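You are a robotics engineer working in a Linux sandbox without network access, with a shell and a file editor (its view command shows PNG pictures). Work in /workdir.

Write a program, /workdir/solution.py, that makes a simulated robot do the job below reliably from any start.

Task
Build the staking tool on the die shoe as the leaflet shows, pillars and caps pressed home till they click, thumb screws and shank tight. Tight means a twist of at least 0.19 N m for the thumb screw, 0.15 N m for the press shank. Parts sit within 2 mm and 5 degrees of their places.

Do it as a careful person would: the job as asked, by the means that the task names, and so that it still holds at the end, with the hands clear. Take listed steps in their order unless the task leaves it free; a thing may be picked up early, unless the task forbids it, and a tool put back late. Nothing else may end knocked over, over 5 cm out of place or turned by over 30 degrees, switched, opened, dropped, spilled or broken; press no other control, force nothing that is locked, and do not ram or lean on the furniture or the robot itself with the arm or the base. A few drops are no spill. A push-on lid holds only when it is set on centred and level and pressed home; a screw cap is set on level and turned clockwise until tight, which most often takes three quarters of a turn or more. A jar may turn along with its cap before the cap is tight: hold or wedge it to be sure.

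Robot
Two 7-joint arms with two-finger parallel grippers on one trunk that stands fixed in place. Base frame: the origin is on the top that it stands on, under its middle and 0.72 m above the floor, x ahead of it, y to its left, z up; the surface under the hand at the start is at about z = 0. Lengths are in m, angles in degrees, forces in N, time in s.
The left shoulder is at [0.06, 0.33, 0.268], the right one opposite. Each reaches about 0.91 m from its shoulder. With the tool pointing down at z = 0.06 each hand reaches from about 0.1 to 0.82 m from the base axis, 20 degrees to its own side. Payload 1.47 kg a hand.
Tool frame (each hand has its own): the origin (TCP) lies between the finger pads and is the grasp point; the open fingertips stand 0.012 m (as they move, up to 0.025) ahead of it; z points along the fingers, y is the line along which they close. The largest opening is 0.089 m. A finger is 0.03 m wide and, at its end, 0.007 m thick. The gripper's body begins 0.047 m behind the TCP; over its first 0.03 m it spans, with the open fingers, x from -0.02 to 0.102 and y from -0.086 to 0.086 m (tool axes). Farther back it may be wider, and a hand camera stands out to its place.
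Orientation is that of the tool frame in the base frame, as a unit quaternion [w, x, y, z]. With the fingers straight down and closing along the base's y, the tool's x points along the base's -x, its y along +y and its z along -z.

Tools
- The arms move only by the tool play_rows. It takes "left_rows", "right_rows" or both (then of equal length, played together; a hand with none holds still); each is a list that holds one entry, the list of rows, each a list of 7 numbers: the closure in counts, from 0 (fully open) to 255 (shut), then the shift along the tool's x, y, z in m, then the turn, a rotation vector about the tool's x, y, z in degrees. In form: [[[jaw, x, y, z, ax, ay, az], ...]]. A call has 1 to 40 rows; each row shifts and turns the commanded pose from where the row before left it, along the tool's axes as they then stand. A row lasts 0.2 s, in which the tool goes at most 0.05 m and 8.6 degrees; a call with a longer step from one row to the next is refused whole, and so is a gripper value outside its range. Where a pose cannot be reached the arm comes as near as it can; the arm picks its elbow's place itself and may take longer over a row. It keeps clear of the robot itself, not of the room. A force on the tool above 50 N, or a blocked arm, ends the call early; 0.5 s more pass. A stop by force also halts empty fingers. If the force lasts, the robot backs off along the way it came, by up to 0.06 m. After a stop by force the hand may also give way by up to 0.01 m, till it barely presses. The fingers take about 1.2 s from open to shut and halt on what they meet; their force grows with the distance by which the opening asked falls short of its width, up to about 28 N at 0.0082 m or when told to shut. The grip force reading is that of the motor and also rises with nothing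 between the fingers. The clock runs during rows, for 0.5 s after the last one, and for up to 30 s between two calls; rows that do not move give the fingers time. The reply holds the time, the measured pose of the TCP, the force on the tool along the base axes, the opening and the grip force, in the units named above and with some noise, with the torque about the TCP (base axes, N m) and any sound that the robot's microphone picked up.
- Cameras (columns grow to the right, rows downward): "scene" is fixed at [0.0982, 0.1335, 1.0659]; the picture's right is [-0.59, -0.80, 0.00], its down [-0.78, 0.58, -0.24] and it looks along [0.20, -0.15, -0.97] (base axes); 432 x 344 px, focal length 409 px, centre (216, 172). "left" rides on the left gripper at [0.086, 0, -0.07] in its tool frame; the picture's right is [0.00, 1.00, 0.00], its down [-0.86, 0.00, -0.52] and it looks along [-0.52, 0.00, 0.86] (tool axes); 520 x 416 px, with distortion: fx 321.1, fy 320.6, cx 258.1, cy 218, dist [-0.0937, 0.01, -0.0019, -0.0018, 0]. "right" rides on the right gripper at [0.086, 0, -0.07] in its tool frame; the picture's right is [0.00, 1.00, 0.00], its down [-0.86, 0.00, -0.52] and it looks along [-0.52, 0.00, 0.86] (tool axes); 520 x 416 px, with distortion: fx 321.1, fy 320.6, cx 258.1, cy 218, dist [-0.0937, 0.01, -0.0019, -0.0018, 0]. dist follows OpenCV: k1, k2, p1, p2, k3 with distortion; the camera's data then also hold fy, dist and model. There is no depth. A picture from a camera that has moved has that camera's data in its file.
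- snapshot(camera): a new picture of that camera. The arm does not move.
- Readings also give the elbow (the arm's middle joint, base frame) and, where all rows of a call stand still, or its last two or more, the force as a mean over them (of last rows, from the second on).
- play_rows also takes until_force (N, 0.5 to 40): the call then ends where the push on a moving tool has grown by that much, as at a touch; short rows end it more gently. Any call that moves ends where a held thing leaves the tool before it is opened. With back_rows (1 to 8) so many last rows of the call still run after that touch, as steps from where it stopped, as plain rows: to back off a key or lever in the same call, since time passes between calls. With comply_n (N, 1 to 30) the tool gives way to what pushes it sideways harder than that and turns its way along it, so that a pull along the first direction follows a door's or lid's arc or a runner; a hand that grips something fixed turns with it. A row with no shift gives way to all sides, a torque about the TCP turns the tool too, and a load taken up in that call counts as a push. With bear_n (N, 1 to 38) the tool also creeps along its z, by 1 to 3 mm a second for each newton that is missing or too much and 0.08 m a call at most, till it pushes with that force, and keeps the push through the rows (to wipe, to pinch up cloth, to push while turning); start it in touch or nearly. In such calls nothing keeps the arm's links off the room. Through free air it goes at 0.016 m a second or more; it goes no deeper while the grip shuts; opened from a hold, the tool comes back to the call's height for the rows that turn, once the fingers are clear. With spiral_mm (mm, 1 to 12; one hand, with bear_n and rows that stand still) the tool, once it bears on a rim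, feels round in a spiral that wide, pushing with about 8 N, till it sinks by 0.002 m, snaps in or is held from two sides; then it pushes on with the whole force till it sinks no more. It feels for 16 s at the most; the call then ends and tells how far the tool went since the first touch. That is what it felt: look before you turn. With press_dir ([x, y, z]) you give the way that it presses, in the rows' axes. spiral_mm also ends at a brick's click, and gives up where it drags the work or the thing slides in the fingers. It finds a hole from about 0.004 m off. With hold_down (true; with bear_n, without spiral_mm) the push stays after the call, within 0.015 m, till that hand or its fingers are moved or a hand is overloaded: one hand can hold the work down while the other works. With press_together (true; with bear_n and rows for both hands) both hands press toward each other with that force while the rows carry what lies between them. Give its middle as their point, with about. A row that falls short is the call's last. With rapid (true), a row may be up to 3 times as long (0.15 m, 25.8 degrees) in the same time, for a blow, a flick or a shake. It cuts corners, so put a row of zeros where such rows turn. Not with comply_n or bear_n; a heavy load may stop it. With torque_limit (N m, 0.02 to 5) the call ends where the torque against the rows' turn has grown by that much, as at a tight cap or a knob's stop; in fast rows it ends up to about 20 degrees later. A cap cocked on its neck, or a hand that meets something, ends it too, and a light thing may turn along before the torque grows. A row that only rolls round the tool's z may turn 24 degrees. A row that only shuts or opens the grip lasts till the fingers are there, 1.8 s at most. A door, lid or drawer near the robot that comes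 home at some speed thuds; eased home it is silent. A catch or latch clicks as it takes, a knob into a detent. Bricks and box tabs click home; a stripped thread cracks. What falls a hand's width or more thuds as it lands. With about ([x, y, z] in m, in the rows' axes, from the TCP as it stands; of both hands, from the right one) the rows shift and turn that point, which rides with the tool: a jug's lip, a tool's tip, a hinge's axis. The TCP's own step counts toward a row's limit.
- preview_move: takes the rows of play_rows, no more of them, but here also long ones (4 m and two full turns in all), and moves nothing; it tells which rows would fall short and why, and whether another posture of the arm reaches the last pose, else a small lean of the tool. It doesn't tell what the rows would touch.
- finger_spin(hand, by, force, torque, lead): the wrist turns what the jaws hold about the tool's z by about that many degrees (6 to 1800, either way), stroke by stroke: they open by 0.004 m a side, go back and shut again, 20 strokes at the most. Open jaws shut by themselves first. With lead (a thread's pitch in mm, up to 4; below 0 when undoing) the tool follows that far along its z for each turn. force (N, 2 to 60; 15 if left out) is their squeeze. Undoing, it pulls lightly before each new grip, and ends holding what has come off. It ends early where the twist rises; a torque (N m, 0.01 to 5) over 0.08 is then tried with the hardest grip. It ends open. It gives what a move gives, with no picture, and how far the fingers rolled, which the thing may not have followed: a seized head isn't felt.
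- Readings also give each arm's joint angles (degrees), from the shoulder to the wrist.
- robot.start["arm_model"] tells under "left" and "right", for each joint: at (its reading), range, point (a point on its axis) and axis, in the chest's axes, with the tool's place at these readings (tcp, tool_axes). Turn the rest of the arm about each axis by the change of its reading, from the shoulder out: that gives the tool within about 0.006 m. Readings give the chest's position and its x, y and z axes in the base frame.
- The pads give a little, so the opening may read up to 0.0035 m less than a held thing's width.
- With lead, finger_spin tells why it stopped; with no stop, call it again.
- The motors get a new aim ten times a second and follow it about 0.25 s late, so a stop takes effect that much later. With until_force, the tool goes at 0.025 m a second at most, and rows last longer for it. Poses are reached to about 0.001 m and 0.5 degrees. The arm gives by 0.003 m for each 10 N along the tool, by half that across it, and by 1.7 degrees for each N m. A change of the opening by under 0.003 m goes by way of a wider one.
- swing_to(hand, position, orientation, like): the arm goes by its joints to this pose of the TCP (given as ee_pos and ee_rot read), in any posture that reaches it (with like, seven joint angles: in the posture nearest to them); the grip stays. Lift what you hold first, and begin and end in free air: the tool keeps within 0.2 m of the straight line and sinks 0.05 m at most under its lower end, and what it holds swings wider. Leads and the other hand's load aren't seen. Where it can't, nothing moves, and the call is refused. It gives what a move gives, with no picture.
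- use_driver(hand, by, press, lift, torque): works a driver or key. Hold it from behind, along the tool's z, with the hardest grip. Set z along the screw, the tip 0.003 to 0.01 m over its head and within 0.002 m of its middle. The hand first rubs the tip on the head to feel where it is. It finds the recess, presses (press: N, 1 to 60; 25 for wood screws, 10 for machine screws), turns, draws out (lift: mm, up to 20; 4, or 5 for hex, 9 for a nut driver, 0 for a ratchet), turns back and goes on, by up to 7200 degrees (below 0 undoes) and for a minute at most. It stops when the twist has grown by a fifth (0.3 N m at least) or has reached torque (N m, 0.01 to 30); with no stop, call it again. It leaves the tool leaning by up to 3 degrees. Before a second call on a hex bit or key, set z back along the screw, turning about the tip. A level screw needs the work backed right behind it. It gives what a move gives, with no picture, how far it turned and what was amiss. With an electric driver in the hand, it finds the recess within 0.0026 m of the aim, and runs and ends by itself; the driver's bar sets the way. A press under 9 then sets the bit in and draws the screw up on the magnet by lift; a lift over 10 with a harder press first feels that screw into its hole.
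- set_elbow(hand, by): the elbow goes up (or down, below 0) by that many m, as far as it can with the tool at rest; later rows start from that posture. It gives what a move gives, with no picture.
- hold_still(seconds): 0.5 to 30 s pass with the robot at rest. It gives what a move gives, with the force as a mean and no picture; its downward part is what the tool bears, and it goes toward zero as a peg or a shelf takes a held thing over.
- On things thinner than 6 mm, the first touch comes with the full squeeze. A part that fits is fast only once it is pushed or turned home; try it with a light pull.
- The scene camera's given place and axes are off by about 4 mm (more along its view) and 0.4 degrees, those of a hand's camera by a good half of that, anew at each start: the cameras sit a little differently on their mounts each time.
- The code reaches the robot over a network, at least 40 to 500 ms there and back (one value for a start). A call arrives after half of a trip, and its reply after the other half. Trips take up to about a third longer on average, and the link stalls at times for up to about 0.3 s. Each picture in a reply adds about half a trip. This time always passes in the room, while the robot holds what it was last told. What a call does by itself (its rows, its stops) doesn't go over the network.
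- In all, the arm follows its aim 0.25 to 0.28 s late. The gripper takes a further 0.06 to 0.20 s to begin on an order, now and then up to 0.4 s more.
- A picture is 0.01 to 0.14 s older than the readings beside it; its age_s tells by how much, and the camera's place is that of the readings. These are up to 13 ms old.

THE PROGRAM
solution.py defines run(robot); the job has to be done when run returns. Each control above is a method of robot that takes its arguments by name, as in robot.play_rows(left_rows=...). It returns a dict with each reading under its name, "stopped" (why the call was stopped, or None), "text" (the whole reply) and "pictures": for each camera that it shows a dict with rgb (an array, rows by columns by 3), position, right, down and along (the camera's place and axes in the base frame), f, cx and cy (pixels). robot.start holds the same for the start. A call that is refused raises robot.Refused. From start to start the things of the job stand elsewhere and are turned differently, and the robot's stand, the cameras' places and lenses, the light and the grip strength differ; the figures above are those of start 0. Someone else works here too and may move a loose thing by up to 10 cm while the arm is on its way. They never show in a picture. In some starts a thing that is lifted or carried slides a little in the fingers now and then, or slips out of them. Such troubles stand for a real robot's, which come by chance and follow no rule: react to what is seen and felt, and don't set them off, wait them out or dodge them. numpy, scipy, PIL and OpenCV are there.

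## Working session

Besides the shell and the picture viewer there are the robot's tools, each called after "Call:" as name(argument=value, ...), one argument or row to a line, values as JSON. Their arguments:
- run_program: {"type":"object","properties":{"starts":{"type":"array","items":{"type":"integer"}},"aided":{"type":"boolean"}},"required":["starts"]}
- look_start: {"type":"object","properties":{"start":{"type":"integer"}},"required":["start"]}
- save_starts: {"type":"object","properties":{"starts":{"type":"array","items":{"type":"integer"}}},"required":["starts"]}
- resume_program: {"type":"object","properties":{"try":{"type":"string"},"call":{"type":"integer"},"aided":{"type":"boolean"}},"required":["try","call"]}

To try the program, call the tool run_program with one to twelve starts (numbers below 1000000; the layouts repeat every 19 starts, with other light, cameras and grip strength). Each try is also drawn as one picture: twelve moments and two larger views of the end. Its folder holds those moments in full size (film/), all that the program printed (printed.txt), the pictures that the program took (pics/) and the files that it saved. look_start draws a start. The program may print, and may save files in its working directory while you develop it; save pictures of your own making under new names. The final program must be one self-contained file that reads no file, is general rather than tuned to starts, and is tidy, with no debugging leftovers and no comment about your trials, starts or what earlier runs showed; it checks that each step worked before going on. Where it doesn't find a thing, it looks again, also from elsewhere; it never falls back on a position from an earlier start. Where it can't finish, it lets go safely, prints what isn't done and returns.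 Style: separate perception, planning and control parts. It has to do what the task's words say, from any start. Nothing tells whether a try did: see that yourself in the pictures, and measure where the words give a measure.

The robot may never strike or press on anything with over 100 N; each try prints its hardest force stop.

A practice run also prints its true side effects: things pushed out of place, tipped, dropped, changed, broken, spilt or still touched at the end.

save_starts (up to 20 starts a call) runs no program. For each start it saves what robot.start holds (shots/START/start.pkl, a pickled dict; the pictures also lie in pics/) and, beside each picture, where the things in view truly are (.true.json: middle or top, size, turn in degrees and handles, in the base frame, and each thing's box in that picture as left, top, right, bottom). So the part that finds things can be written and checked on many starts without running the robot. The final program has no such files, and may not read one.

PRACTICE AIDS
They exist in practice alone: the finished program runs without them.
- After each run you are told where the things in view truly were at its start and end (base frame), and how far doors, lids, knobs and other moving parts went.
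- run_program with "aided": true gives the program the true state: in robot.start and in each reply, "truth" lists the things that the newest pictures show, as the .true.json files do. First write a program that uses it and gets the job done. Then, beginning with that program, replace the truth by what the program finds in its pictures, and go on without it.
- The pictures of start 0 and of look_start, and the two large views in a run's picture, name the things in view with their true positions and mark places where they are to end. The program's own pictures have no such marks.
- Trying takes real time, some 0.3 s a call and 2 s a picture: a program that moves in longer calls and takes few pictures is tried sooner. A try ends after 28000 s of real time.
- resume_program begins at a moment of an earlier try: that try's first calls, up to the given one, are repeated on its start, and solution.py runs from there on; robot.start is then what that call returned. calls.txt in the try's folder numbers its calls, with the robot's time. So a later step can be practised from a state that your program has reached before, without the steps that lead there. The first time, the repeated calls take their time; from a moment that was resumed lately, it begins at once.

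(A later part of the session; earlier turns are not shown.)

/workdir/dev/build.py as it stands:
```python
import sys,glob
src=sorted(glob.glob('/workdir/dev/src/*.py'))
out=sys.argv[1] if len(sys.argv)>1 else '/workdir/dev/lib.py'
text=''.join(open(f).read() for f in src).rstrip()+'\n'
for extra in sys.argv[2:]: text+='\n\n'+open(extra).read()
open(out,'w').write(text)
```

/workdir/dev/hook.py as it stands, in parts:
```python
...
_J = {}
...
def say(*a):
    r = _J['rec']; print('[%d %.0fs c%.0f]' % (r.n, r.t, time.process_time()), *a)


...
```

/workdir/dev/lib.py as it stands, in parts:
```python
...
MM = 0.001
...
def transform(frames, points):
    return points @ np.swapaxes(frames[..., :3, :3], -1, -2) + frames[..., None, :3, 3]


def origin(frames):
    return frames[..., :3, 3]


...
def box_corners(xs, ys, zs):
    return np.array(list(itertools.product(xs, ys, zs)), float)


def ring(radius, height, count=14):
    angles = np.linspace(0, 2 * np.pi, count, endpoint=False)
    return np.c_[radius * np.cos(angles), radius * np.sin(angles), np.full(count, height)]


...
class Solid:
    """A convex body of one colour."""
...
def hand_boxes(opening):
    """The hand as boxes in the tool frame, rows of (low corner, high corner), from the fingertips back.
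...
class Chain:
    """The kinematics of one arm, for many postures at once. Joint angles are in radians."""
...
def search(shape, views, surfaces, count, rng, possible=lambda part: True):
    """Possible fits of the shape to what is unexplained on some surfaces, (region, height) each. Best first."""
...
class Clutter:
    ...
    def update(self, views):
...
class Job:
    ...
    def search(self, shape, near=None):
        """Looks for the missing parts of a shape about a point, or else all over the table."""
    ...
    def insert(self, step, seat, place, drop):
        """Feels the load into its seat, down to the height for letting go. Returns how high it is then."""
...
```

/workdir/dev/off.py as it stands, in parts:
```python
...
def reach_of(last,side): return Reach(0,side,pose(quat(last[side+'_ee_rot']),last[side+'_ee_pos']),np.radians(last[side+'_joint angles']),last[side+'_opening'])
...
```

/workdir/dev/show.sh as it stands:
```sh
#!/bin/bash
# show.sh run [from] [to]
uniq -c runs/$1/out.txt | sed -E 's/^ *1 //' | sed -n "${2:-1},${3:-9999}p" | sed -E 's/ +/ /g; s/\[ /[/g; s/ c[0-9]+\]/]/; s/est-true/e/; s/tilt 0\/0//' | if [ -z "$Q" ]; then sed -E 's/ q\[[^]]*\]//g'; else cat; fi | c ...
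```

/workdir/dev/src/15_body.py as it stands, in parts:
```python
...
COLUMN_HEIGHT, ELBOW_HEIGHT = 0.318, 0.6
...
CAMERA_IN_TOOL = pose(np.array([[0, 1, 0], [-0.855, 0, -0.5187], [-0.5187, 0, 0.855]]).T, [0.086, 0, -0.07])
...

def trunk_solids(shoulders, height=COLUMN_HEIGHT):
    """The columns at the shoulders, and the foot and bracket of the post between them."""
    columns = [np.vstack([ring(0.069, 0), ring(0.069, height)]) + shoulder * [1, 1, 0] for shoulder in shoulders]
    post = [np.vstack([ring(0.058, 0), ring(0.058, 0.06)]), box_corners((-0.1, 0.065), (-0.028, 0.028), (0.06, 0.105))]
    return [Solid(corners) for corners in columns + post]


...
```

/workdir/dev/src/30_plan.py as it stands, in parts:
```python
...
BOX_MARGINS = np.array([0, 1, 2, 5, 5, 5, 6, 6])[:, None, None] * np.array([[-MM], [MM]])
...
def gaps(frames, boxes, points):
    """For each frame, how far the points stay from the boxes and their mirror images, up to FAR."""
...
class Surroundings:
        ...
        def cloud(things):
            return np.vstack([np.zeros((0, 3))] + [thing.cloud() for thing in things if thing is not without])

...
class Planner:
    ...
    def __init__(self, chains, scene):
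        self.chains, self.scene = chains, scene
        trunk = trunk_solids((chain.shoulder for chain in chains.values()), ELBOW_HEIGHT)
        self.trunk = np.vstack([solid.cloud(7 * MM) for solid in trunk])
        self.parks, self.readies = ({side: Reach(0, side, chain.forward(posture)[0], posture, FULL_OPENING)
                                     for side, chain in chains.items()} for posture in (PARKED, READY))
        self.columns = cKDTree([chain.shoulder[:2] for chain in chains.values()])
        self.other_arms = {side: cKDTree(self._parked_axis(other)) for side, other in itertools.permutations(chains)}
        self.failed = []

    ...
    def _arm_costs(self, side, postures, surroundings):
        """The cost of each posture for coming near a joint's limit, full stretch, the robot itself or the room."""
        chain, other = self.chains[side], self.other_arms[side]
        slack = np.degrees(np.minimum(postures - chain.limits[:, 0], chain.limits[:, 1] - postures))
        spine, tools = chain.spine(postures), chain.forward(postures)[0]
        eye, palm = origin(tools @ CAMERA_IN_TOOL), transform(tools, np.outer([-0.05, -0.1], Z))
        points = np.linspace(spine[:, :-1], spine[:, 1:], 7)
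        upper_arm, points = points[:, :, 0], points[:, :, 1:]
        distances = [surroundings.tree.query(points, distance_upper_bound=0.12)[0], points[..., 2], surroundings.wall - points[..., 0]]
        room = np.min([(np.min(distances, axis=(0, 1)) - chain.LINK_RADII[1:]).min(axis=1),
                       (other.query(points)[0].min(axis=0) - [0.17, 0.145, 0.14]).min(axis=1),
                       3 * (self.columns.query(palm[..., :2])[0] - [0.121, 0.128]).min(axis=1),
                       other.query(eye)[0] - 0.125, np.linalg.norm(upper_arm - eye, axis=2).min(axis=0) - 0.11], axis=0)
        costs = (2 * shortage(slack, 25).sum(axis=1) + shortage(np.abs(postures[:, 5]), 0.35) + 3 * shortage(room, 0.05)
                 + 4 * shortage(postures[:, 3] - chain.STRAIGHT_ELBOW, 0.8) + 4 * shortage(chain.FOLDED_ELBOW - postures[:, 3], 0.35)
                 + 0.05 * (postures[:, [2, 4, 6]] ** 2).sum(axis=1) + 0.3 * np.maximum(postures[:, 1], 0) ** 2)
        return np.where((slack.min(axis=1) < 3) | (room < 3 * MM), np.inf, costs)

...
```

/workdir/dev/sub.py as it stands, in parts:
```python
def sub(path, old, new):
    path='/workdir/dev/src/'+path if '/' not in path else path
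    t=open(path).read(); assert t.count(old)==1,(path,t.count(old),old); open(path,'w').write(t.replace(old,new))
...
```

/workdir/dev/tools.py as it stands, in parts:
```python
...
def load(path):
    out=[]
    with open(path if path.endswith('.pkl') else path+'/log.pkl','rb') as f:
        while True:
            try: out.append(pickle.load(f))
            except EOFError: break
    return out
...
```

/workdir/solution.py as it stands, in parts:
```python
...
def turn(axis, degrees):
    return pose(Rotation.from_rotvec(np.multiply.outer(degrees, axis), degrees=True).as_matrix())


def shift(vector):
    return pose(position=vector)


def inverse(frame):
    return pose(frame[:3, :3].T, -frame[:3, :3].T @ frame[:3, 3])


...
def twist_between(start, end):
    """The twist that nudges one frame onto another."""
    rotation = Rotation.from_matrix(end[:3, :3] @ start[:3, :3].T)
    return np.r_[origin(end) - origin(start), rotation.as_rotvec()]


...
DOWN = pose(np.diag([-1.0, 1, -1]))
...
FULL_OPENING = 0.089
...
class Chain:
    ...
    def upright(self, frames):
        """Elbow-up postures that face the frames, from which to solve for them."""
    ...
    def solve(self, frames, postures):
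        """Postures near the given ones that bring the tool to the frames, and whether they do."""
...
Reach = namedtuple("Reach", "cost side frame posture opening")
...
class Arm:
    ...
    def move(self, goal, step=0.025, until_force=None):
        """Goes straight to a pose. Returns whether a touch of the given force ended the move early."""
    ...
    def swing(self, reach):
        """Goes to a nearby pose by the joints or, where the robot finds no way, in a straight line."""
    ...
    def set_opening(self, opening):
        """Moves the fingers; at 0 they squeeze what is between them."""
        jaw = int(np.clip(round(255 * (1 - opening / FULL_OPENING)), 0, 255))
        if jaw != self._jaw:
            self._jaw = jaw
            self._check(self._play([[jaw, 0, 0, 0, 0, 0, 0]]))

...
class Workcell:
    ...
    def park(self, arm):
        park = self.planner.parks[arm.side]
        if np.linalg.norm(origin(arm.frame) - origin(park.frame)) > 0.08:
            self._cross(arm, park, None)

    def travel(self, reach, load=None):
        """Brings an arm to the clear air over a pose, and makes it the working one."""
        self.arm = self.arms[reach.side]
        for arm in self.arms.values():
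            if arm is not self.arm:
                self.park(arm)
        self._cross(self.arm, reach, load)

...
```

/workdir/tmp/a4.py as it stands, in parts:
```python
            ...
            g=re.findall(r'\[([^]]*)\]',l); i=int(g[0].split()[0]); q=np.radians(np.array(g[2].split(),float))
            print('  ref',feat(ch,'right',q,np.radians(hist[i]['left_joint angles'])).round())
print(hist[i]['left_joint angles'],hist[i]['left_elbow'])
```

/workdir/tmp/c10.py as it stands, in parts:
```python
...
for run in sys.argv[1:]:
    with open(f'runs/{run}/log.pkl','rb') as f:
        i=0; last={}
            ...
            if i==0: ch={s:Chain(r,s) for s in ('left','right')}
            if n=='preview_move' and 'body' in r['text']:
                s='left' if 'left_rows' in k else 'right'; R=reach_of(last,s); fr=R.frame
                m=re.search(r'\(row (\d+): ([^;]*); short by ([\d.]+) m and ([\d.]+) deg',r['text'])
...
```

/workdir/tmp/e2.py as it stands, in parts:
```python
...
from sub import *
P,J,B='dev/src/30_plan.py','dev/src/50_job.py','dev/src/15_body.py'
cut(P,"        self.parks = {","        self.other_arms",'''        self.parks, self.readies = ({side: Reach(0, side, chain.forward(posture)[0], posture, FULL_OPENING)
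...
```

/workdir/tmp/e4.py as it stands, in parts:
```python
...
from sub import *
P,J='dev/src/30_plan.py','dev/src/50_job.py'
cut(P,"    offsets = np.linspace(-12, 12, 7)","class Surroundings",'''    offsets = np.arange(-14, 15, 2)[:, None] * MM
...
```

```bash
cd /workdir; export OMP_NUM_THREADS=1 OPENBLAS_NUM_THREADS=1; python dev/build.py; python tmp/c10.py 027_start17 027_start12 027_start2 | cut -c1-260 | head -30; Q=1 W=170 dev/show.sh 027_start17 | grep -n -E "Trouble|shove|transfer|relocate" | head -50
```

```text
164 [140. 263. 108.] z [-45.  22. -87.] x [ 78. -38. -50.] op21 ax [105. 129. 153. 178. 227.] side 128 cam 220 spine [[120.0, -148.0, 496.0], [204.0, 151.0, 332.0], [257.0, 207.0, 333.0]]
226 [138. 260. 104.] z [-30.  40. -87.] x [ 52. -69. -50.] op22 ax [105. 129. 154. 179. 229.] side 130 cam 221 spine [[101.0, -170.0, 516.0], [154.0, 113.0, 315.0], [216.0, 156.0, 329.0]]
237 [142. 265. 106.] z [-50.  -1. -87.] x [ 87.   3. -50.] op22 ax [105. 125. 147. 169. 216.] side 107 cam 208 spine [[135.0, -114.0, 458.0], [232.0, 202.0, 340.0], [272.0, 268.0, 331.0]]
249 [138. 259. 106.] z [-15.  47. -87.] x [ 24. -83. -50.] op22 ax [105. 127. 150. 174. 222.] side 116 cam 214 spine [[92.0, -180.0, 523.0], [118.0, 93.0, 303.0], [176.0, 135.0, 332.0]]
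362 [140. 263. 107.] z [-44.  24. -87.] x [ 76. -41. -50.] op22 ax [105. 129. 154. 179. 229.] side 130 cam 221 spine [[119.0, -151.0, 498.0], [200.0, 146.0, 330.0], [255.0, 201.0, 332.0]]
376 [152. 295. 109.] z [  9.  67. -74.] x [ 92. -34. -19.] op0 ax [ 99. 111. 131. 156. 213.] side 112 cam 205 spine [[89.0, -153.0, 505.0], [120.0, 75.0, 240.0], [128.0, 122.0, 301.0]]
391 [141. 264. 106.] z [-50.   4. -87.] x [ 86.  -6. -50.] op21 ax [105. 126. 149. 172. 220.] side 112 cam 212 spine [[133.0, -122.0, 468.0], [228.0, 190.0, 337.0], [271.0, 253.0, 331.0]]
406 [147. 290. 136.] z [-26.  62. -74.] x [ 97.  17. -20.] op0 ax [ 96. 123. 153. 184. 248.] side 107 cam 208 spine [[104.0, -176.0, 519.0], [140.0, 114.0, 324.0], [215.0, 128.0, 328.0]]
530 [151. 296. 111.] z [  9.  67. -74.] x [ 92. -34. -20.] op0 ax [ 98. 110. 131. 156. 213.] side 111 cam 204 spine [[94.0, -154.0, 506.0], [107.0, 78.0, 243.0], [129.0, 122.0, 303.0]]
545 [136. 260. 107.] z [-10.  49. -87.] x [ 16. -85. -50.] op22 ax [104. 125. 147. 170. 218.] side 110 cam 209 spine [[84.0, -180.0, 524.0], [107.0, 89.0, 299.0], [161.0, 132.0, 332.0]]
562 [143. 281. 160.] z [-26.  62. -74.] x [ 97.  17. -20.] op0 ax [ 96. 125. 155. 187. 252.] side 106 cam 207 spine [[92.0, -194.0, 531.0], [136.0, 101.0, 346.0], [210.0, 119.0, 353.0]]
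599 [160. 350. 112.] z [-35.  33. -88.] x [ 91.  35. -23.] op0 ax [102. 117. 135. 155. 197.] side 115 cam 210 spine [[123.0, -107.0, 455.0], [200.0, 209.0, 324.0], [251.0, 265.0, 340.0]]
8:[104 231s] relocate post[326 102 29] t0 moved 0.3 e [-0.6 0.4 0. ] 
9:[104 231s] transfer cost 1.1 grip c0.1 tip[0. 15.4] drop-0.0 | l c0.6 lean0 op27 q[41 -5 0 153 0 32 -6] | l c0.3 lean0 op27 q[63 38 0 89 0 52 3]
10:[104 231s] transfer cost 3.9 grip c3.4 tip[3. 16.8] drop8.2 | l c0.1 lean45 op27 q[64 14 0 135 -41 66 -29] | l c0.4 lean43 op27 q[77 36 -15 133 -6 -31 15]
15:[128 268s] relocate shank[317 30 28] t0 moved 0.3 
16:[128 268s] transfer cost 0.8 grip c0.1 tip[0. 13.7] drop-0.0 | r c0.0 lean0 op38 q[54 10 0 134 0 36 3] | r c0.4 lean0 op38 q[8 -2 0 150 0 32 8]
17:[128 268s] transfer cost 4.6 grip c3.4 tip[-1.3 -10. ] drop-0.0 | l c0.7 lean60 op38 q[77 36 -1 115 -44 79 156] | l c0.6 lean30 op38 q[52 50 4 83 39 33 99]
22:[160 324s] relocate pin[136 265 15] t0 moved 0.4 e [-0.1 0.8 0. ] 
23:[160 324s] transfer cost 3.7 grip c2.9 tip[7.4 7.2] drop8.0 | r c0.2 lean30 op22 q[72 37 2 101 42 45 69] | r c0.7 lean30 op22 q[53 24 1 118 41 49 54]
24:Trouble with the dowel pin: the pose is out of reach
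26:[179 363s] relocate pin[443 284 15] t0 moved 0.4 e [-0.8 -0.1 0. ] 
27:[179 363s] transfer cost 2.7 grip c1.7 tip[-3.4 2.8] drop8.0 | r c0.3 lean15 op22 q[57 52 0 75 2 38 -8] | r c0.6 lean15 op22 q[64 16 1 134 20 18 -43]
38:[222 439s] relocate pin[136 265 15] t0 moved 0.1 e [-0.2 0.7 0. ] 
39:[222 439s] transfer cost 4.8 grip c2.9 tip[7.4 7.2] drop8.0 | r c1.2 lean30 op22 q[75 31 4 113 54 25 84] | r c0.7 lean30 op22 q[57 26 2 116 47 40 66]
40:Trouble with the dowel pin: the pose is out of reach
42:[233 460s] relocate pin[136 265 15] t0 moved 0.4 e [0.1 0.6 0. ] 
43:[233 460s] transfer cost 6.1 grip c2.9 tip[6.4 5. ] drop8.0 | r c2.5 lean30 op22 q[71 46 2 83 30 65 54] | r c0.7 lean30 op22 q[57 26 2 116 47 40 66]
44:Trouble with the dowel pin: the pose is out of reach
46:[244 484s] relocate pin[136 265 15] t0 moved 0.5 e [-0.3 0.8 -0.2] 
47:[245 498s] transfer cost 7.2 grip c2.9 tip[6.4 5. ] drop8.0 | r c3.6 lean30 op22 q[77 30 8 118 59 9 100] | r c0.7 lean30 op22 q[57 26 2 116 47 40 66]
48:Trouble with the dowel pin: the pose is out of reach
52:[355 695s] relocate pin[136 265 15] t0 moved 0.9 e [-0. 0.9 0. ] 
53:[356 706s] transfer cost 10.7 grip c2.9 tip[7.4 7.2] drop8.0 | r c7.2 lean30 op22 q[72 36 2 103 43 43 70] | r c0.6 lean30 op22 q[57 26 2 116 47 40 66]
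54:[358 734s] transfer cost 10.3 grip c1.6 tip[2.2 4.2] drop-0.0 | r c7.2 lean30 op22 q[72 36 2 103 43 43 70] | r c1.5 lean30 op22 q[61 64 -2 61 -13 27 -154]
55:[358 734s] transfer cost 11.2 grip c3.6 tip[-4.7 4.2] drop10.0 | r c6.5 lean60 op22 q[63 39 4 111 88 53 -144] | r c1.1 lean30 op22 q[61 63 -2 63 -14 25 -153]
56:Trouble with the dowel pin: the pose is out of reach
58:[369 755s] relocate pin[136 265 15] t0 moved 0.2 e [0. 0.7 0. ] 
59:[369 755s] transfer cost 11.8 grip c2.9 tip[7.4 7.2] drop8.0 | r c8.2 lean30 op22 q[75 31 4 113 54 25 84] | r c0.7 lean30 op22 q[57 26 2 116 47 40 66]
60:[371 791s] transfer cost 11.4 grip c1.6 tip[2.2 4.2] drop-0.0 | r c8.2 lean30 op22 q[75 31 4 114 55 24 83] | r c1.5 lean30 op22 q[61 64 -2 61 -13 27 -154]
61:[371 791s] transfer cost 12.1 grip c3.6 tip[-4.7 4.2] drop10.0 | r c7.5 lean60 op22 q[62 41 4 107 82 56 -142] | r c1.1 lean30 op22 q[61 63 -2 63 -14 25 -153]
62:[371 791s] shove r c2.8 lean42 op0 q[78 40 4 122 2 -24 102] stroke [-55. -95.3 0. ]
63:Trouble with the dowel pin: the pose is out of reach
65:[384 816s] relocate pin[136 265 15] t0 moved 0.2 e [-0.2 0.7 0. ] 
66:[385 828s] transfer cost 11.9 grip c2.9 tip[6.4 5. ] drop8.0 | r c8.3 lean30 op22 q[71 44 2 88 33 60 58] | r c0.7 lean30 op22 q[57 26 2 116 47 40 66]
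67:[386 845s] transfer cost 11.3 grip c1.6 tip[2.2 4.2] drop-0.0 | r c8.3 lean30 op22 q[71 44 2 87 33 61 57] | r c1.5 lean30 op22 q[61 64 -2 61 -13 27 -154]
68:[387 861s] transfer cost 12.1 grip c3.6 tip[-4.7 4.2] drop10.0 | r c7.5 lean60 op22 q[61 43 3 104 77 59 -141] | r c1.1 lean30 op22 q[61 63 -2 63 -14 25 -153]
69:Trouble with the dowel pin: the pose is out of reach
71:[398 878s] relocate pin[136 265 15] t0 moved 0.1 e [-0.2 0.9 0. ] 
72:[398 878s] transfer cost 13.8 grip c2.9 tip[7.4 7.2] drop8.0 | r c10.2 lean30 op22 q[76 30 10 119 53 4 111] | r c0.7 lean30 op22 q[57 26 2 116 47 40 66]
73:[401 920s] transfer cost 12.9 grip c2.9 tip[-6.5 -0.8] drop-0.0 | r c8.3 lean30 op22 q[79 29 5 128 8 -7 169] | r c1.6 lean30 op22 q[61 62 -2 65 -14 25 -153]
74:[401 920s] transfer cost 13.2 grip c3.6 tip[-4.7 4.2] drop10.0 | r c8.5 lean60 op22 q[61 42 3 104 77 59 -141] | r c1.1 lean30 op22 q[61 63 -2 63 -14 25 -153]
75:[401 920s] shove r c3.9 lean42 op0 q[73 38 8 106 91 17 -13] stroke [0. -80. 0.]
77:Trouble with the dowel pin: the robot refused: it found no way there; nothing moved
81:[507 1118s] relocate pin[136 265 15] t0 moved 0.2 e [0.1 0.6 0. ] 
82:[507 1118s] transfer cost 13.9 grip c1.9 tip[3.4 2.8] drop8.0 | r c11.3 lean15 op22 q[79 33 1 108 20 30 120] | r c0.7 lean15 op22 q[62 26 1 115 23 36 90]
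83:[510 1159s] transfer cost 13.5 grip c1.6 tip[2.2 4.2] drop-0.0 | r c10.3 lean30 op22 q[74 30 13 122 44 -2 126] | r c1.7 lean30 op22 q[61 64 -2 61 -13 27 -154]
84:[511 1169s] transfer cost 13.1 grip c3.6 tip[-4.7 4.2] drop10.0 | r c8.5 lean60 op22 q[62 40 4 109 84 55 -143] | r c1.1 lean30 op22 q[61 63 -2 63 -14 25 -153]
86:Trouble with the dowel pin: the robot refused: it found no way there; nothing moved
88:[521 1180s] relocate pin[136 265 15] t0 moved 0.3 e [-0.2 0.8 0. ] 
89:[522 1195s] transfer cost 14.9 grip c2.9 tip[6.4 5. ] drop8.0 | r c11.3 lean30 op22 q[76 30 11 120 52 2 113] | r c0.7 lean30 op22 q[57 26 2 116 47 40 66]
90:[524 1220s] transfer cost 14.4 grip c1.6 tip[2.2 4.2] drop-0.0 | r c11.2 lean30 op22 q[75 30 12 120 54 2 112] | r c1.6 lean30 op22 q[61 64 -2 61 -13 27 -154]
```

```bash
cd /workdir; export OMP_NUM_THREADS=1; cat > tmp/c11.py <<'E'
import sys,glob,re; sys.path.insert(0,'dev')
from off import *
np.set_printoptions(precision=0)
for run in sys.argv[1:]:
    with open(f'runs/{run}/log.pkl','rb') as f:
        i=0; last={}
        while True:
            try: n,k,r=pickle.load(f)
            except EOFError: break
            last.update(r)
            if n=='preview_move' and 'body' in r['text']:
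                s='left' if 'left_rows' in k else 'right'; R=reach_of(last,s)
                print(i,origin(R.frame)*1000,len(k[s+'_rows'][0]),np.linalg.norm(k[s+'_rows'][0][0][1:4]).round(3),r['text'][:420].replace('\n',' | '), np.array(last['left_joint angles']))
            i+=1
E
python tmp/c11.py 027_start17 027_start12 | head -7
```

```text
164 [140. 263. 139.] 3 0.032 right hand would fall short: row 2, 3 (row 2: the arm would meet the robot's body; short by 0.032 m and 0.0 degrees; no clear posture reaches the last pose from here; it does with the tool turned by [4.0, -14.0, -5.0] degrees about the base axes) [-146.    1.   81.   94.   -1.   83.  -95.]
226 [138. 260. 139.] 3 0.032 right hand would fall short: row 2 (row 2: the arm would meet the robot's body; short by 0.029 m and 0.0 degrees; another posture of the arm reaches the last pose) [-120.   -0.   54.   94.    0.   83.  -96.]
237 [142. 265. 139.] 3 0.033 right hand would fall short: row 2, 3 (row 2: the arm would meet the robot's body; short by 0.032 m and 0.0 degrees; no clear posture reaches the last pose from here) [-120.   -0.   54.   94.    0.   83.  -96.]
249 [138. 259. 164.] 4 0.031 right hand would fall short: row 2, 3, 4 (row 2: the arm would meet the robot's body; short by 0.004 m and 0.0 degrees; no clear posture reaches the last pose from here; it does with the tool turned by [4.0, -12.0, -8.0] degrees about the base axes) [-120.   -0.   54.   94.    0.   83.  -96.]
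362 [140. 263. 139.] 3 0.032 right hand would fall short: row 2, 3 (row 2: the arm would meet the robot's body; short by 0.032 m and 0.0 degrees; no clear posture reaches the last pose from here; it does with the tool turned by [3.0, -14.0, -5.0] degrees about the base axes) [-112.    0.   46.   94.    0.   83.  -96.]
376 [152. 295. 135.] 3 0.036 right hand would fall short: row 1, 2, 3 (row 1: the arm would meet the robot's body; short by 0.01 m and 0.0 degrees; another posture of the arm reaches the last pose) [-112.    0.   46.   94.    0.   83.  -96.]
391 [141. 264. 139.] 3 0.033 right hand would fall short: row 2, 3 (row 2: the arm would meet the robot's body; short by 0.032 m and 0.0 degrees; no clear posture reaches the last pose from here; it does with the tool turned by [-1.0, -15.0, 0.0] degrees about the base axes) [-112.    0.   46.   94.    0.   83.  -96.]
```

```bash
cd /workdir; cat > tmp/x_prof.py <<'E'
def _long(arm, goals, jaw=255):
    frames = [arm._aim] + list(goals)
    steps = [twist_between(np.eye(4), inverse(a) @ b) for a, b in zip(frames, frames[1:])]
    rows = [[jaw, *c[:3].tolist(), *np.degrees(c[3:]).tolist()] for c in steps]
    return _J['rec']._r.preview_move(**{arm.side + '_rows': [rows]})['text']


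def experiment(job):
    cell, P = job.cell, job.planner
    out = []
    side, other = 'right', 'left'
    cell.park(cell.arms[other]); cell.park(cell.arms[side])
    say('parked', np.degrees(cell.arms[other].posture), np.degrees(cell.arms[side].posture))
    arm = cell.arms[side]; sg = 1
    cell.travel(P.readies[side]._replace(opening=0)); arm.move(P.readies[side].frame)
    fr = shift(arm.chain.shoulder + [0.33, 0.33 * sg, 0.05]) @ turn(Z, -135 * sg) @ DOWN
    arm.swing(Reach(0, side, fr, arm.chain.solve(fr[None], arm.chain.upright(fr[None]))[0][0], 0))
    base = cell.arms[other].chain.shoulder * [1, 1, 0]
    for jaw in (255, 190):
        arm.set_opening(FULL_OPENING * (1 - jaw / 255))
        for az in (-70, -40, -5):
            u = np.array([np.cos(np.radians(az)), np.sin(np.radians(az)), 0])
            for lean in (15, 30, 45):
                for spin in (0, 90):
                    R = turn(Z, az) @ turn(Y, lean) @ turn(Z, 180 + spin) @ DOWN
                    for h in np.arange(0.03, 0.175, 0.0125):
                        rs = np.r_[0.22, 0.18, 0.15, np.arange(0.14, 0.05, -0.003)]
                        goals = [shift(base + r * u + h * Z) @ R for r in rs]
                        try: text = _long(arm, goals, jaw)
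                        except Exception as e: text = 'EXC %s' % e
                        out.append((jaw, az, lean, spin, h, rs, np.array(goals), text))
    pickle.dump(out, open('probe.pkl', 'wb'))
E
python dev/build.py solution.py dev/hook.py tmp/x_prof.py
```

```text
(no output)
```

Call:
run_program(
  starts=[17],
)

```text
start 17: the program ran to its end; ended at 71 s after 450 calls; force stops 0; side effects: none; picture: runs/028_start17/film.png
truly, at the start (base frame, m): anvil block middle [0.273, -0.113, 0.008], turned 104.0 degrees; punch plate middle [0.416, 0.038, 0.006], turned -105.0 degrees; backing plate middle [0.218, -0.269, 0.008], turned 142.0 degrees; dowel pin middle [0.444, 0.284, 0.015], turned -40.0 degrees; stop post middle [0.327, 0.102, 0.029], turned -116.0 degrees; die spring middle [0.391, 0.164, 0.024], turned 67.0 degrees; staking punch middle [0.184, 0.284, 0.004], turned -13.0 degrees; stop post middle [0.318, 0.442, 0.034], turned -138.0 degrees; die spring middle [0.131, -0.187, 0.024], turned -108.0 degrees; staking punch middle [0.362, 0.214, 0.004], turned 68.0 degrees; guide pillar middle [0.373, 0.485, 0.05], turned -90.0 degrees; thumb screw middle [0.501, 0.461, 0.02], turned 73.0 degrees; pillar cap middle [0.437, -0.179, 0.008], turned 164.0 degrees; guide pillar middle [0.373, 0.435, 0.05], turned -90.0 degrees; thumb screw middle [0.158, 0.072, 0.02], turned -108.0 degrees; pillar cap middle [0.082, 0.007, 0.008], turned -27.0 degrees
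truly, at the end (base frame, m): anvil block middle [0.273, -0.113, 0.008], turned 104.0 degrees; punch plate middle [0.416, 0.038, 0.006], turned -105.0 degrees; backing plate middle [0.218, -0.269, 0.008], turned 142.0 degrees; dowel pin middle [0.444, 0.284, 0.015], turned -40.0 degrees; stop post middle [0.327, 0.102, 0.029], turned -116.0 degrees; die spring middle [0.391, 0.164, 0.024], turned 67.0 degrees; staking punch middle [0.184, 0.284, 0.004], turned -13.0 degrees; stop post middle [0.318, 0.442, 0.034], turned -138.0 degrees; die spring middle [0.131, -0.187, 0.024], turned -108.0 degrees; staking punch middle [0.362, 0.214, 0.004], turned 68.0 degrees; guide pillar middle [0.373, 0.485, 0.05], turned -90.0 degrees; thumb screw middle [0.501, 0.461, 0.02], turned 73.0 degrees; pillar cap middle [0.437, -0.179, 0.008], turned 164.0 degrees; guide pillar middle [0.373, 0.435, 0.05], turned -90.0 degrees; thumb screw middle [0.158, 0.072, 0.02], turned -108.0 degrees; pillar cap middle [0.082, 0.007, 0.008], turned -27.0 degrees
left 21 troubles 0
```

```bash
cd /workdir; cat runs/028_start17/out.txt | head -5; cat > tmp/c12.py <<'E'
import pickle,re,numpy as np,itertools
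out=pickle.load(open('runs/028_start17/probe.pkl','rb'))
print('h',[round(o[4]*1000) for o in out[:12]])
for key,g in itertools.groupby(out,lambda o:o[:4]):
    row=[]
    for jaw,az,lean,spin,h,rs,goals,text in g:
        m=re.search(r'\(row (\d+): ([^;]*); short by ([\d.]+) m and ([\d.]+) deg',text)
        if not m: row.append('  ok' if 'every' in text else ' ???'); continue
        row.append('%3.0f%s'%(rs[int(m[1])-1]*1000,' ' if 'body' in m[2] else '*'))
    print('%-22s'%str(key),' '.join(row))
E
python tmp/c12.py
```

```text
[9 17s c3] parked [-159.3   23.   100.2   83.8  -23.    86.3  -75.4] [-159.6   22.9  100.4   83.9  -22.9   86.3  -75.2]
[18 51s c8] end; rss MB 153
h [30, 42, 55, 67, 80, 92, 105, 117, 130, 142, 155, 167]
(255, -70, 15, 0)       89   89   89   89   89*  92*  92*  92*  95*  98* 104* 107*
(255, -70, 15, 90)     107  104   98   98   98   98   98   95*  98* 101*  98* 101*
(255, -70, 30, 0)       83   89   92   92   92   92   89   83   83   83   83*  83*
(255, -70, 30, 90)      92   86   86   86   86   86   86   83*  86*  86*  83*  80*
(255, -70, 45, 0)       86   95   95   95   95   95   86   86   86   86   86   86 
(255, -70, 45, 90)      83   86   89   89   89   89   86   77   77   77   77   77 
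(255, -40, 15, 0)       95   95   95   95   95*  95*  95*  95*  92*  98* 101* 104*
(255, -40, 15, 90)     116  113  101  101  104  104  104  101  101* 104* 101*  98*
(255, -40, 30, 0)       89   98  101  101  101  101   98   89   89   89   89   89 
(255, -40, 30, 90)     101   95   95   95   95   95   92   86   89*  89*  86   83 
(255, -40, 45, 0)       92  104  104  104  104  104   92   89   89   89   89   89 
(255, -40, 45, 90)      89   95   95   95   95   95   92   83   83   83   83   83 
(255, -5, 15, 0)       101  101  101  101  101  101  101   95*  89*  89*  92*  95*
(255, -5, 15, 90)      119  116  107  107  107  107  107  107  104* 104* 104*  98*
(255, -5, 30, 0)        95  101  104  104  104  104  101   92   92   92   92  220*
(255, -5, 30, 90)      104   98   98   98   98   98   95   89   89   89  220* 220*
(255, -5, 45, 0)       220* 220* 220* 220* 220* 220* 220* 220* 220* 220* 220* 220*
(255, -5, 45, 90)      220* 220* 220* 220* 220* 220* 220* 220* 220* 220* 220* 220*
(190, -70, 15, 0)       92   92   92   92   92*  95*  95*  92*  98* 101* 104* 107*
(190, -70, 15, 90)     119  110  107  107  107  107  107  107* 110* 110* 107* 107*
(190, -70, 30, 0)       86   92   95   95   95   95   92   86   86   86   86   86*
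(190, -70, 30, 90)      98   98   98   98   98   98   92   95*  95*  92   89   98*
(190, -70, 45, 0)       89   98   98   98   98   98   89   86   86   86   86   86 
(190, -70, 45, 90)      98  101  101  101  101   98   89   89   89   89   89   89 
(190, -40, 15, 0)       95   95   98   98   98   98*  98*  95*  95*  98* 101* 104*
(190, -40, 15, 90)     125  116  113  113  113  113  113  113* 113* 113* 110* 107*
(190, -40, 30, 0)       92   98  101  101  101  101   98   89   89   89   89   89 
(190, -40, 30, 90)     104  107  107  107  107  104  101   98   98   95   95   95 
(190, -40, 45, 0)       95  104  104  104  104  104   95   92   92   92   92   92 
(190, -40, 45, 90)     107  107  107  107  107  107   95   95   95   95   95   95 
(190, -5, 15, 0)       101  101  101  101  101  101* 101*  95*  89*  89*  95*  98*
(190, -5, 15, 90)      131  119  119  119  119  119  119  113  113* 113* 113* 107*
(190, -5, 30, 0)        95  101  104  104  104  104  101   95   95   95   95  220*
(190, -5, 30, 90)      107  110  110  110  110  110  104   98   98   98   98  220*
(190, -5, 45, 0)       220* 220* 220* 220* 220* 220* 220* 220* 220* 220* 220* 220*
(190, -5, 45, 90)      220* 220* 220* 220* 220* 220* 220* 220* 220* 220* 220* 220*
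```

```bash
cd /workdir; export OMP_NUM_THREADS=1; cat > tmp/c13.py <<'E'
import sys,re; sys.path.insert(0,'dev')
from off import *
out=pickle.load(open('runs/028_start17/probe.pkl','rb'))
log=load('028_start17'); ch={s:Chain(log[0][2],s) for s in ('left','right')}
print(ch['left'].shoulder, ch['left'].pivots[0], ch['left'].axes[0])
sh=ch['left'].shoulder*[1,1,0]
R,dx,z0,z1=map(float,sys.argv[1:5])
sol=[Solid(np.vstack([ring(0.069,0),ring(0.069,.6)])+sh), Solid(np.vstack([ring(R,z0),ring(R,z1)])+sh+[dx,0,0])]
pts=np.vstack([s.cloud(7*MM) for s in sol])
for key,g in itertools.groupby(out,lambda o:o[:4]):
    row=[]
    for jaw,az,lean,spin,h,rs,goals,text in g:
        m=re.search(r'\(row (\d+): ([^;]*); short by ([\d.]+) m and ([\d.]+) deg',text)
        if not m or 'body' not in m[2]: row.append('   .'); continue
        op=FULL_OPENING*(1-jaw/255)
        gp=gaps(goals,hand_boxes(op)+BOX_MARGINS,pts)
        palm=np.linalg.norm(transform(goals,np.outer([-0.05,-0.1],Z))[...,:2]-sh[:2],axis=-1)-[0.122,0.129]
        bad=(gp<0.3*MM)|(palm.min(axis=1)<0)
        row.append('%4.0f'%((rs[bad.argmax()]-rs[int(m[1])-1])*1000))
    if any(r!='   .' for r in row): print('%-22s'%str(key),' '.join(row))
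E
python tmp/c13.py 0.066 0.017 0.02 0.085
```

```text
Traceback (most recent call last):
  File "/workdir/tmp/c13.py", line 4, in <module>
    log=load('028_start17'); ch={s:Chain(log[0][2],s) for s in ('left','right')}
  File "/workdir/dev/tools.py", line 4, in load
    with open(path if path.endswith('.pkl') else path+'/log.pkl','rb') as f:
         ~~~~^^^^^^^^^^^^^^^^^^^^^^^^^^^^^^^^^^^^^^^^^^^^^^^^^^^^^^^^^
FileNotFoundError: [Errno 2] No such file or directory: '028_start17/log.pkl'
```

```bash
cd /workdir; export OMP_NUM_THREADS=1; sed -i "s#load('028_start17')#load('runs/028_start17')#" tmp/c13.py; python tmp/c13.py 0.066 0.017 0.02 0.085
```

```text
[0.06 0.33 0.27] [0.06 0.33 0.27] [ 0.  0. -1.]
(255, -70, 15, 0)        18   18   18   18    .    .    .    .    .    .    .    .
(255, -70, 15, 90)       12   15   18   18   18   18   18    .    .    .    .    .
(255, -70, 30, 0)        12    6    3    3    3    3    6   12   12   12    .    .
(255, -70, 30, 90)       15   18   18   18   18   18   18    .    .    .    .    .
(255, -70, 45, 0)         6    0    0    0    0    0    9    9    6    6    6    9
(255, -70, 45, 90)        6    3    0    0    3    0    3   12   12   15   12   12
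(255, -40, 15, 0)        12   12   12   12    .    .    .    .    .    .    .    .
(255, -40, 15, 90)        9   12   15   15   12   12   12   15    .    .    .    .
(255, -40, 30, 0)        12    0   -3   -3    0    0   -3    6    6    6    6    6
(255, -40, 30, 90)       12    9    9    9    9    9    9   18    .    .   18   18
(255, -40, 45, 0)         9   -3   -3   -3    0    0    0    3    3    3    3    6
(255, -40, 45, 90)        9    0    0    0    0    3    0    6    6    6    6    3
(255, -5, 15, 0)          6    6    6    6    6    6    6    .    .    .    .    .
(255, -5, 15, 90)        12   15    9    9    9   12   12    9    .    .    .    .
(255, -5, 30, 0)          9    3    0    0    0    3   -6    3    3    3    3    .
(255, -5, 30, 90)        12    6    6    9    6    6    9   15   18   15    .    .
(190, -70, 15, 0)        15   15   15   15    .    .    .    .    .    .    .    .
(190, -70, 15, 90)       12   21   21   21   21   21   21    .    .    .    .    .
(190, -70, 30, 0)         9    3    0    0    0    0    3    9    9    9    9    .
(190, -70, 30, 90)       18   18   18   18   15   15   24    .    .   21   24    .
(190, -70, 45, 0)         6   -3   -3   -3    0    0    3    6    6    6    6    9
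(190, -70, 45, 90)        0   -3   -3   -3   -3    0    9    9    9   12    9    9
(190, -40, 15, 0)        12   12    9    9    9    .    .    .    .    .    .    .
(190, -40, 15, 90)       12   21   15   15   15   15   15    .    .    .    .    .
(190, -40, 30, 0)         6    0   -3    0    0    0   -3    6    6    6    6    6
(190, -40, 30, 90)       21    6    9    6    6    9   15   18   15   18   18   21
(190, -40, 45, 0)         6   -3   -3    0    0    0    0    0    0    0    0    3
(190, -40, 45, 90)        0    0   -3   -3   -3   -3    3    0    3    3    3    0
(190, -5, 15, 0)          6    6    6    6    6    .    .    .    .    .    .    .
(190, -5, 15, 90)         9   21    9    9    9    9    9   15    .    .    .    .
(190, -5, 30, 0)          6    0   -3    0    0    0   -6    0    0    0    0    .
(190, -5, 30, 90)        21    6    6    6    3    3   12   18   18   15   15    .
```

```bash
cd /workdir; export OMP_NUM_THREADS=1; sed -i "s#\[0.122,0.129\]#[0.0,0.0]#" tmp/c13.py; python tmp/c13.py 0.07 0.016 0.018 0.09
```

```text
[0.06 0.33 0.27] [0.06 0.33 0.27] [ 0.  0. -1.]
(255, -70, 15, 0)         3    3    3    3    .    .    .    .    .    .    .    .
(255, -70, 15, 90)       18   21   18   18   18   18   18    .    .    .    .    .
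(255, -70, 30, 0)        12    6    3    3    3    3    6    9    9    6    .    .
(255, -70, 30, 90)       18   21   18   18   18   18   18    .    .    .    .    .
(255, -70, 45, 0)        12    3    3    3    3    3    9    9    6    6    6    9
(255, -70, 45, 90)       15    9    6    6    3    3    6   12   12   15   12   12
(255, -40, 15, 0)         3    6    6    6    .    .    .    .    .    .    .    .
(255, -40, 15, 90)       15   18   15   15   12   12   12   15    .    .    .    .
(255, -40, 30, 0)        15    6    3    3    3    0    3    3    0    0    0    3
(255, -40, 30, 90)       15   18    9    9    9    9    9   18    .    .   18   18
(255, -40, 45, 0)        15    3    0    0    0    0    6    3    3    3    3    6
(255, -40, 45, 90)       15    6    6    6    3    3    6    6    6    6    6    3
(255, -5, 15, 0)          3    3    3    3    3    3    3    .    .    .    .    .
(255, -5, 15, 90)        15   18   12    9    9   12   12    9    .    .    .    .
(255, -5, 30, 0)         12    6    3    3    3    3    6    0    0    0   -3    .
(255, -5, 30, 90)        18   21    6    9    6    6    9   15   18   15    .    .
(190, -70, 15, 0)         0    0    0    0    .    .    .    .    .    .    .    .
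(190, -70, 15, 90)       15   24   21   21   21   21   21    .    .    .    .    .
(190, -70, 30, 0)        12    6    3    0    0    0    6    3    3    3    3    .
(190, -70, 30, 90)       21   18   18   18   15   15   24    .    .   21   24    .
(190, -70, 45, 0)        12    0    0    0    0    0    3    6    6    6    6    9
(190, -70, 45, 90)        6    3    3    3    3    3    9    9    9   12    9    9
(190, -40, 15, 0)         3    6    0    0    0    .    .    .    .    .    .    .
(190, -40, 15, 90)       15   24   15   15   15   15   15    .    .    .    .    .
(190, -40, 30, 0)        12    6    3    3    0    0    6    3    0    0    0    3
(190, -40, 30, 90)       21    6    9    6    6    9   15   18   15   18   18   21
(190, -40, 45, 0)        12    3    0    0    0    3    6    0    0    0    0    3
(190, -40, 45, 90)        3    3    3    3    3    0    3    0    3    3    3    0
(190, -5, 15, 0)          0    3    3    0    0    .    .    .    .    .    .    .
(190, -5, 15, 90)         9   21    9    9    9    9    9   15    .    .    .    .
(190, -5, 30, 0)         12    6    3    3    0    3    6   -6   -6   -6   -6    .
(190, -5, 30, 90)        24    9    6    6    3    3   12   18   18   15   15    .
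```

```bash
cd /workdir; export OMP_NUM_THREADS=1 OPENBLAS_NUM_THREADS=1; cat > tmp/e5.py <<'E'
import sys; sys.path.insert(0,'dev')
from sub import *
sub('15_body.py','''def trunk_solids(shoulders, height=COLUMN_HEIGHT):
    """The columns at the shoulders, and the foot and bracket of the post between them."""
    columns = [np.vstack([ring(0.069, 0), ring(0.069, height)]) + shoulder * [1, 1, 0] for shoulder in shoulders]
    post = [np.vstack([ring(0.058, 0), ring(0.058, 0.06)]), box_corners((-0.1, 0.065), (-0.028, 0.028), (0.06, 0.105))]
    return [Solid(corners) for corners in columns + post]
''','''def column(foot, radius, height):
    return Solid(np.vstack([ring(radius, 0), ring(radius, height)]) + foot * [1, 1, 0])


def trunk_solids(shoulders):
    """The columns at the shoulders, and the foot and bracket of the post between them."""
    return [*(column(shoulder, 0.069, COLUMN_HEIGHT) for shoulder in shoulders), column(np.zeros(3), 0.058, 0.06),
            Solid(box_corners((-0.1, 0.065), (-0.028, 0.028), (0.06, 0.105)))]


def guard_solids(shoulder):
    """The room about a column that the robot keeps its hands out of."""
    return [column(shoulder, 0.069, ELBOW_HEIGHT), column(shoulder + 0.016 * X, 0.07, 0.09)]
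''')
sub('30_plan.py','''        trunk = trunk_solids((chain.shoulder for chain in chains.values()), ELBOW_HEIGHT)
''','''        shoulders = [chain.shoulder for chain in chains.values()]
        trunk = trunk_solids(shoulders)[2:] + [solid for shoulder in shoulders for solid in guard_solids(shoulder)]
''')
sub('30_plan.py','''        self.columns = cKDTree([chain.shoulder[:2] for chain in chains.values()])
''','')
sub('30_plan.py','''        eye, palm = origin(tools @ CAMERA_IN_TOOL), transform(tools, np.outer([-0.05, -0.1], Z))
''','''        eye = origin(tools @ CAMERA_IN_TOOL)
''')
sub('30_plan.py','''                       3 * (self.columns.query(palm[..., :2])[0] - [0.121, 0.128]).min(axis=1),
''','')
E
cat dev/sub.py; python tmp/e5.py; python dev/build.py; cat tmp/c7.py; time python tmp/c7.py
```

```text
def sub(path, old, new):
    path='/workdir/dev/src/'+path if '/' not in path else path
    t=open(path).read(); assert t.count(old)==1,(path,t.count(old),old); open(path,'w').write(t.replace(old,new))
def cut(path, start, end, new):
    path='/workdir/dev/src/'+path if '/' not in path else path
    t=open(path).read(); assert t.count(start)==1,(path,t.count(start),start); a=t.index(start); z=t.index(end,a) if end else len(t); open(path,'w').write(t[:a]+new+t[z:])
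import sys; sys.path.insert(0,'/workdir/dev')
from off import *
for s,shape,near in ((2,PUNCH,(.376,.081)),(2,PUNCH,(.128,.25)),(6,PUNCH,(.371,-.077)),(12,PUNCH,(.153,.324)),(18,PUNCH,(.222,.224)),(17,DOWEL,(.136,.265)),(('027_start18',668),PUNCH,(.191,.235)),(('027_start2',140),PUNCH,(.367,.1)),(('027_start2',500),PUNCH,(.367,.1))):
    sc,P,last=first(s) if type(s) is int else replay(*s)[1:]
    part=min([t for t in sc.loose if t.shape is shape],key=lambda t:np.linalg.norm(t.position[:2]-near)); t=time.time()
    plan=P.restaging(part,'left'); t1=time.time()
    f=P.shove(part,{s:np.radians(last[s+'_joint angles']) for s in P.chains})
    print(s,th(part),part.axis,'%.0fs'%(t1-t),pshow(plan))
    print('    shove %.0fs'%(time.time()-t1), f and (rshow(f[0]),(f[1]*1000).round(),transform(f[0].frame,tip_reach(0)*Z[None])*1000,'x',f[0].frame[:3,0],'z',f[0].frame[:3,2]))
print([(rshow(r),origin(r.frame),P.chains[r.side].spine(r.posture)) for r in P.parks.values()])
2 punch[376  81   4] t86 [0.34 0.94 0.07] 8s cost 11.6 grip c7.0 tip[ 8.2 10.3] w10 drop1.8 | l c3.9 lean56 op14 q[   8   23    1  136   67   62 -157] | l c0.7 lean56 op24 q[  50   42    5  104   99   38 -139]
    shove 3s ('l c0.3 lean0 op0 q[ 34   9   0 146   0  25  34]', array([ -0., -50.,   0.]), array([[382.83, 114.25,   2.  ]]), 'x', array([ 1., -0.,  0.]), 'z', array([ 0.,  0., -1.]))
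2 punch[128 250   4] t86 [ 0.94 -0.34  0.07] 11s cost 6.4 grip c4.4 tip[2.7 8.5] w10 drop1.7 | r c0.2 lean26 op24 q[ 72  37   2 103  36  45  67] | r c1.5 lean26 op24 q[ 28  -2   0 156  -1  51  -1]
    shove 5s ('r c2.0 lean15 op0 q[ 77  33   2 110  20  27 121]', array([-130.,  -75.,    0.]), array([[156.08, 258.99,   5.88]]), 'x', array([ 0.48, -0.84, -0.26]), 'z', array([-0.13,  0.22, -0.97]))
6 punch[371 -77   4] t86 [0.25 0.96 0.07] 11s None
    shove 8s ('l c0.8 lean0 op0 q[ 49  23   0 123   0  33  49]', array([  -0., -100.,    0.]), array([[382.18, -43.13,   2.  ]]), 'x', array([ 1., -0.,  0.]), 'z', array([ 0.,  0., -1.]))
12 punch[153 324   4] t86 [0.34 0.94 0.07] 12s None
    shove 11s ('r c4.0 lean29 op0 q[73 50  3 83 37 40 29]', array([ 13., -48.,   0.]), array([[157.56, 359.48,   8.48]]), 'x', array([ 0.9 ,  0.36, -0.23]), 'z', array([-0.36,  0.33, -0.88]))
18 punch[222 224   4] t86 [-0.78 -0.62  0.07] 14s None
    shove 3s ('r c1.6 lean15 op0 q[ 75  27   1 122  11  17 156]', array([50., -0.,  0.]), array([[190.63, 219.6 ,   5.88]]), 'x', array([-0.  , -0.97, -0.26]), 'z', array([ 0.  ,  0.26, -0.97]))
17 pin[136 265  15] t0 [0. 0. 1.] 26s cost 3.8 grip c1.5 tip[3.2 2.4] w8 drop0.0 | r c0.5 lean30 op22 q[ 74  32   4 111  51  30  79] | r c1.6 lean30 op22 q[  61   64   -2   60  -13   27 -154]
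    shove 16s ('r c1.3 lean29 op0 q[ 70  47   2  83  30  62 117]', array([-130.,  -75.,    0.]), array([[151.38, 269.11,   8.48]]), 'x', array([ 0.39, -0.89, -0.23]), 'z', array([-0.48,  0.02, -0.88]))
('027_start18', 668) punch[191 234   4] t86 [-0.96  0.27  0.07] 15s None
    shove 7s ('r c3.5 lean0 op0 q[ 73  35   0 103   0  42 -17]', array([-50.,   0.,   0.]), array([[223.53, 220.53,   2.  ]]), 'x', array([0., 1., 0.]), 'z', array([ 0.,  0., -1.]))
('027_start2', 140) punch[367 100   4] t86 [0.06 1.   0.07] 10s None
    shove 11s ('r c1.9 lean0 op0 q[ 55  34   0 106   0  41  55]', array([ -0., -50.,   0.]), array([[381.47, 133.71,   2.  ]]), 'x', array([ 1., -0.,  0.]), 'z', array([ 0.,  0., -1.]))
('027_start2', 500) punch[367 100   4] t86 [0.07 1.   0.07] 11s None
    shove 19s ('r c1.9 lean0 op0 q[ 55  34   0 106   0  41  55]', array([ -0., -50.,   0.]), array([[381.36, 133.33,   2.  ]]), 'x', array([ 1., -0.,  0.]), 'z', array([ 0.,  0., -1.]))
[('l c0.0 lean13 op89 q[-160   22  100   84  -22   86  -76]', array([0.16, 0.83, 0.45]), array([[ 0.06,  0.33,  0.27],
       [-0.02,  0.41,  0.54],
       [ 0.11,  0.72,  0.67],
       [ 0.14,  0.78,  0.7 ],
       [ 0.15,  0.8 ,  0.6 ]])), ('r c0.0 lean13 op89 q[-160   22  100   84  -22   86  -76]', array([ 0.16, -0.83,  0.45]), array([[ 0.06, -0.33,  0.27],
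       [-0.02, -0.41,  0.54],
       [ 0.11, -0.72,  0.67],
       [ 0.14, -0.78,  0.7 ],
       [ 0.15, -0.8 ,  0.6 ]]))]
real	3m26.217s
user	3m11.978s
sys	0m12.923s
```

```bash
cd /workdir; python dev/build.py solution.py dev/hook.py; cp solution.py tmp/solution_029.py
```

```text
(no output)
```

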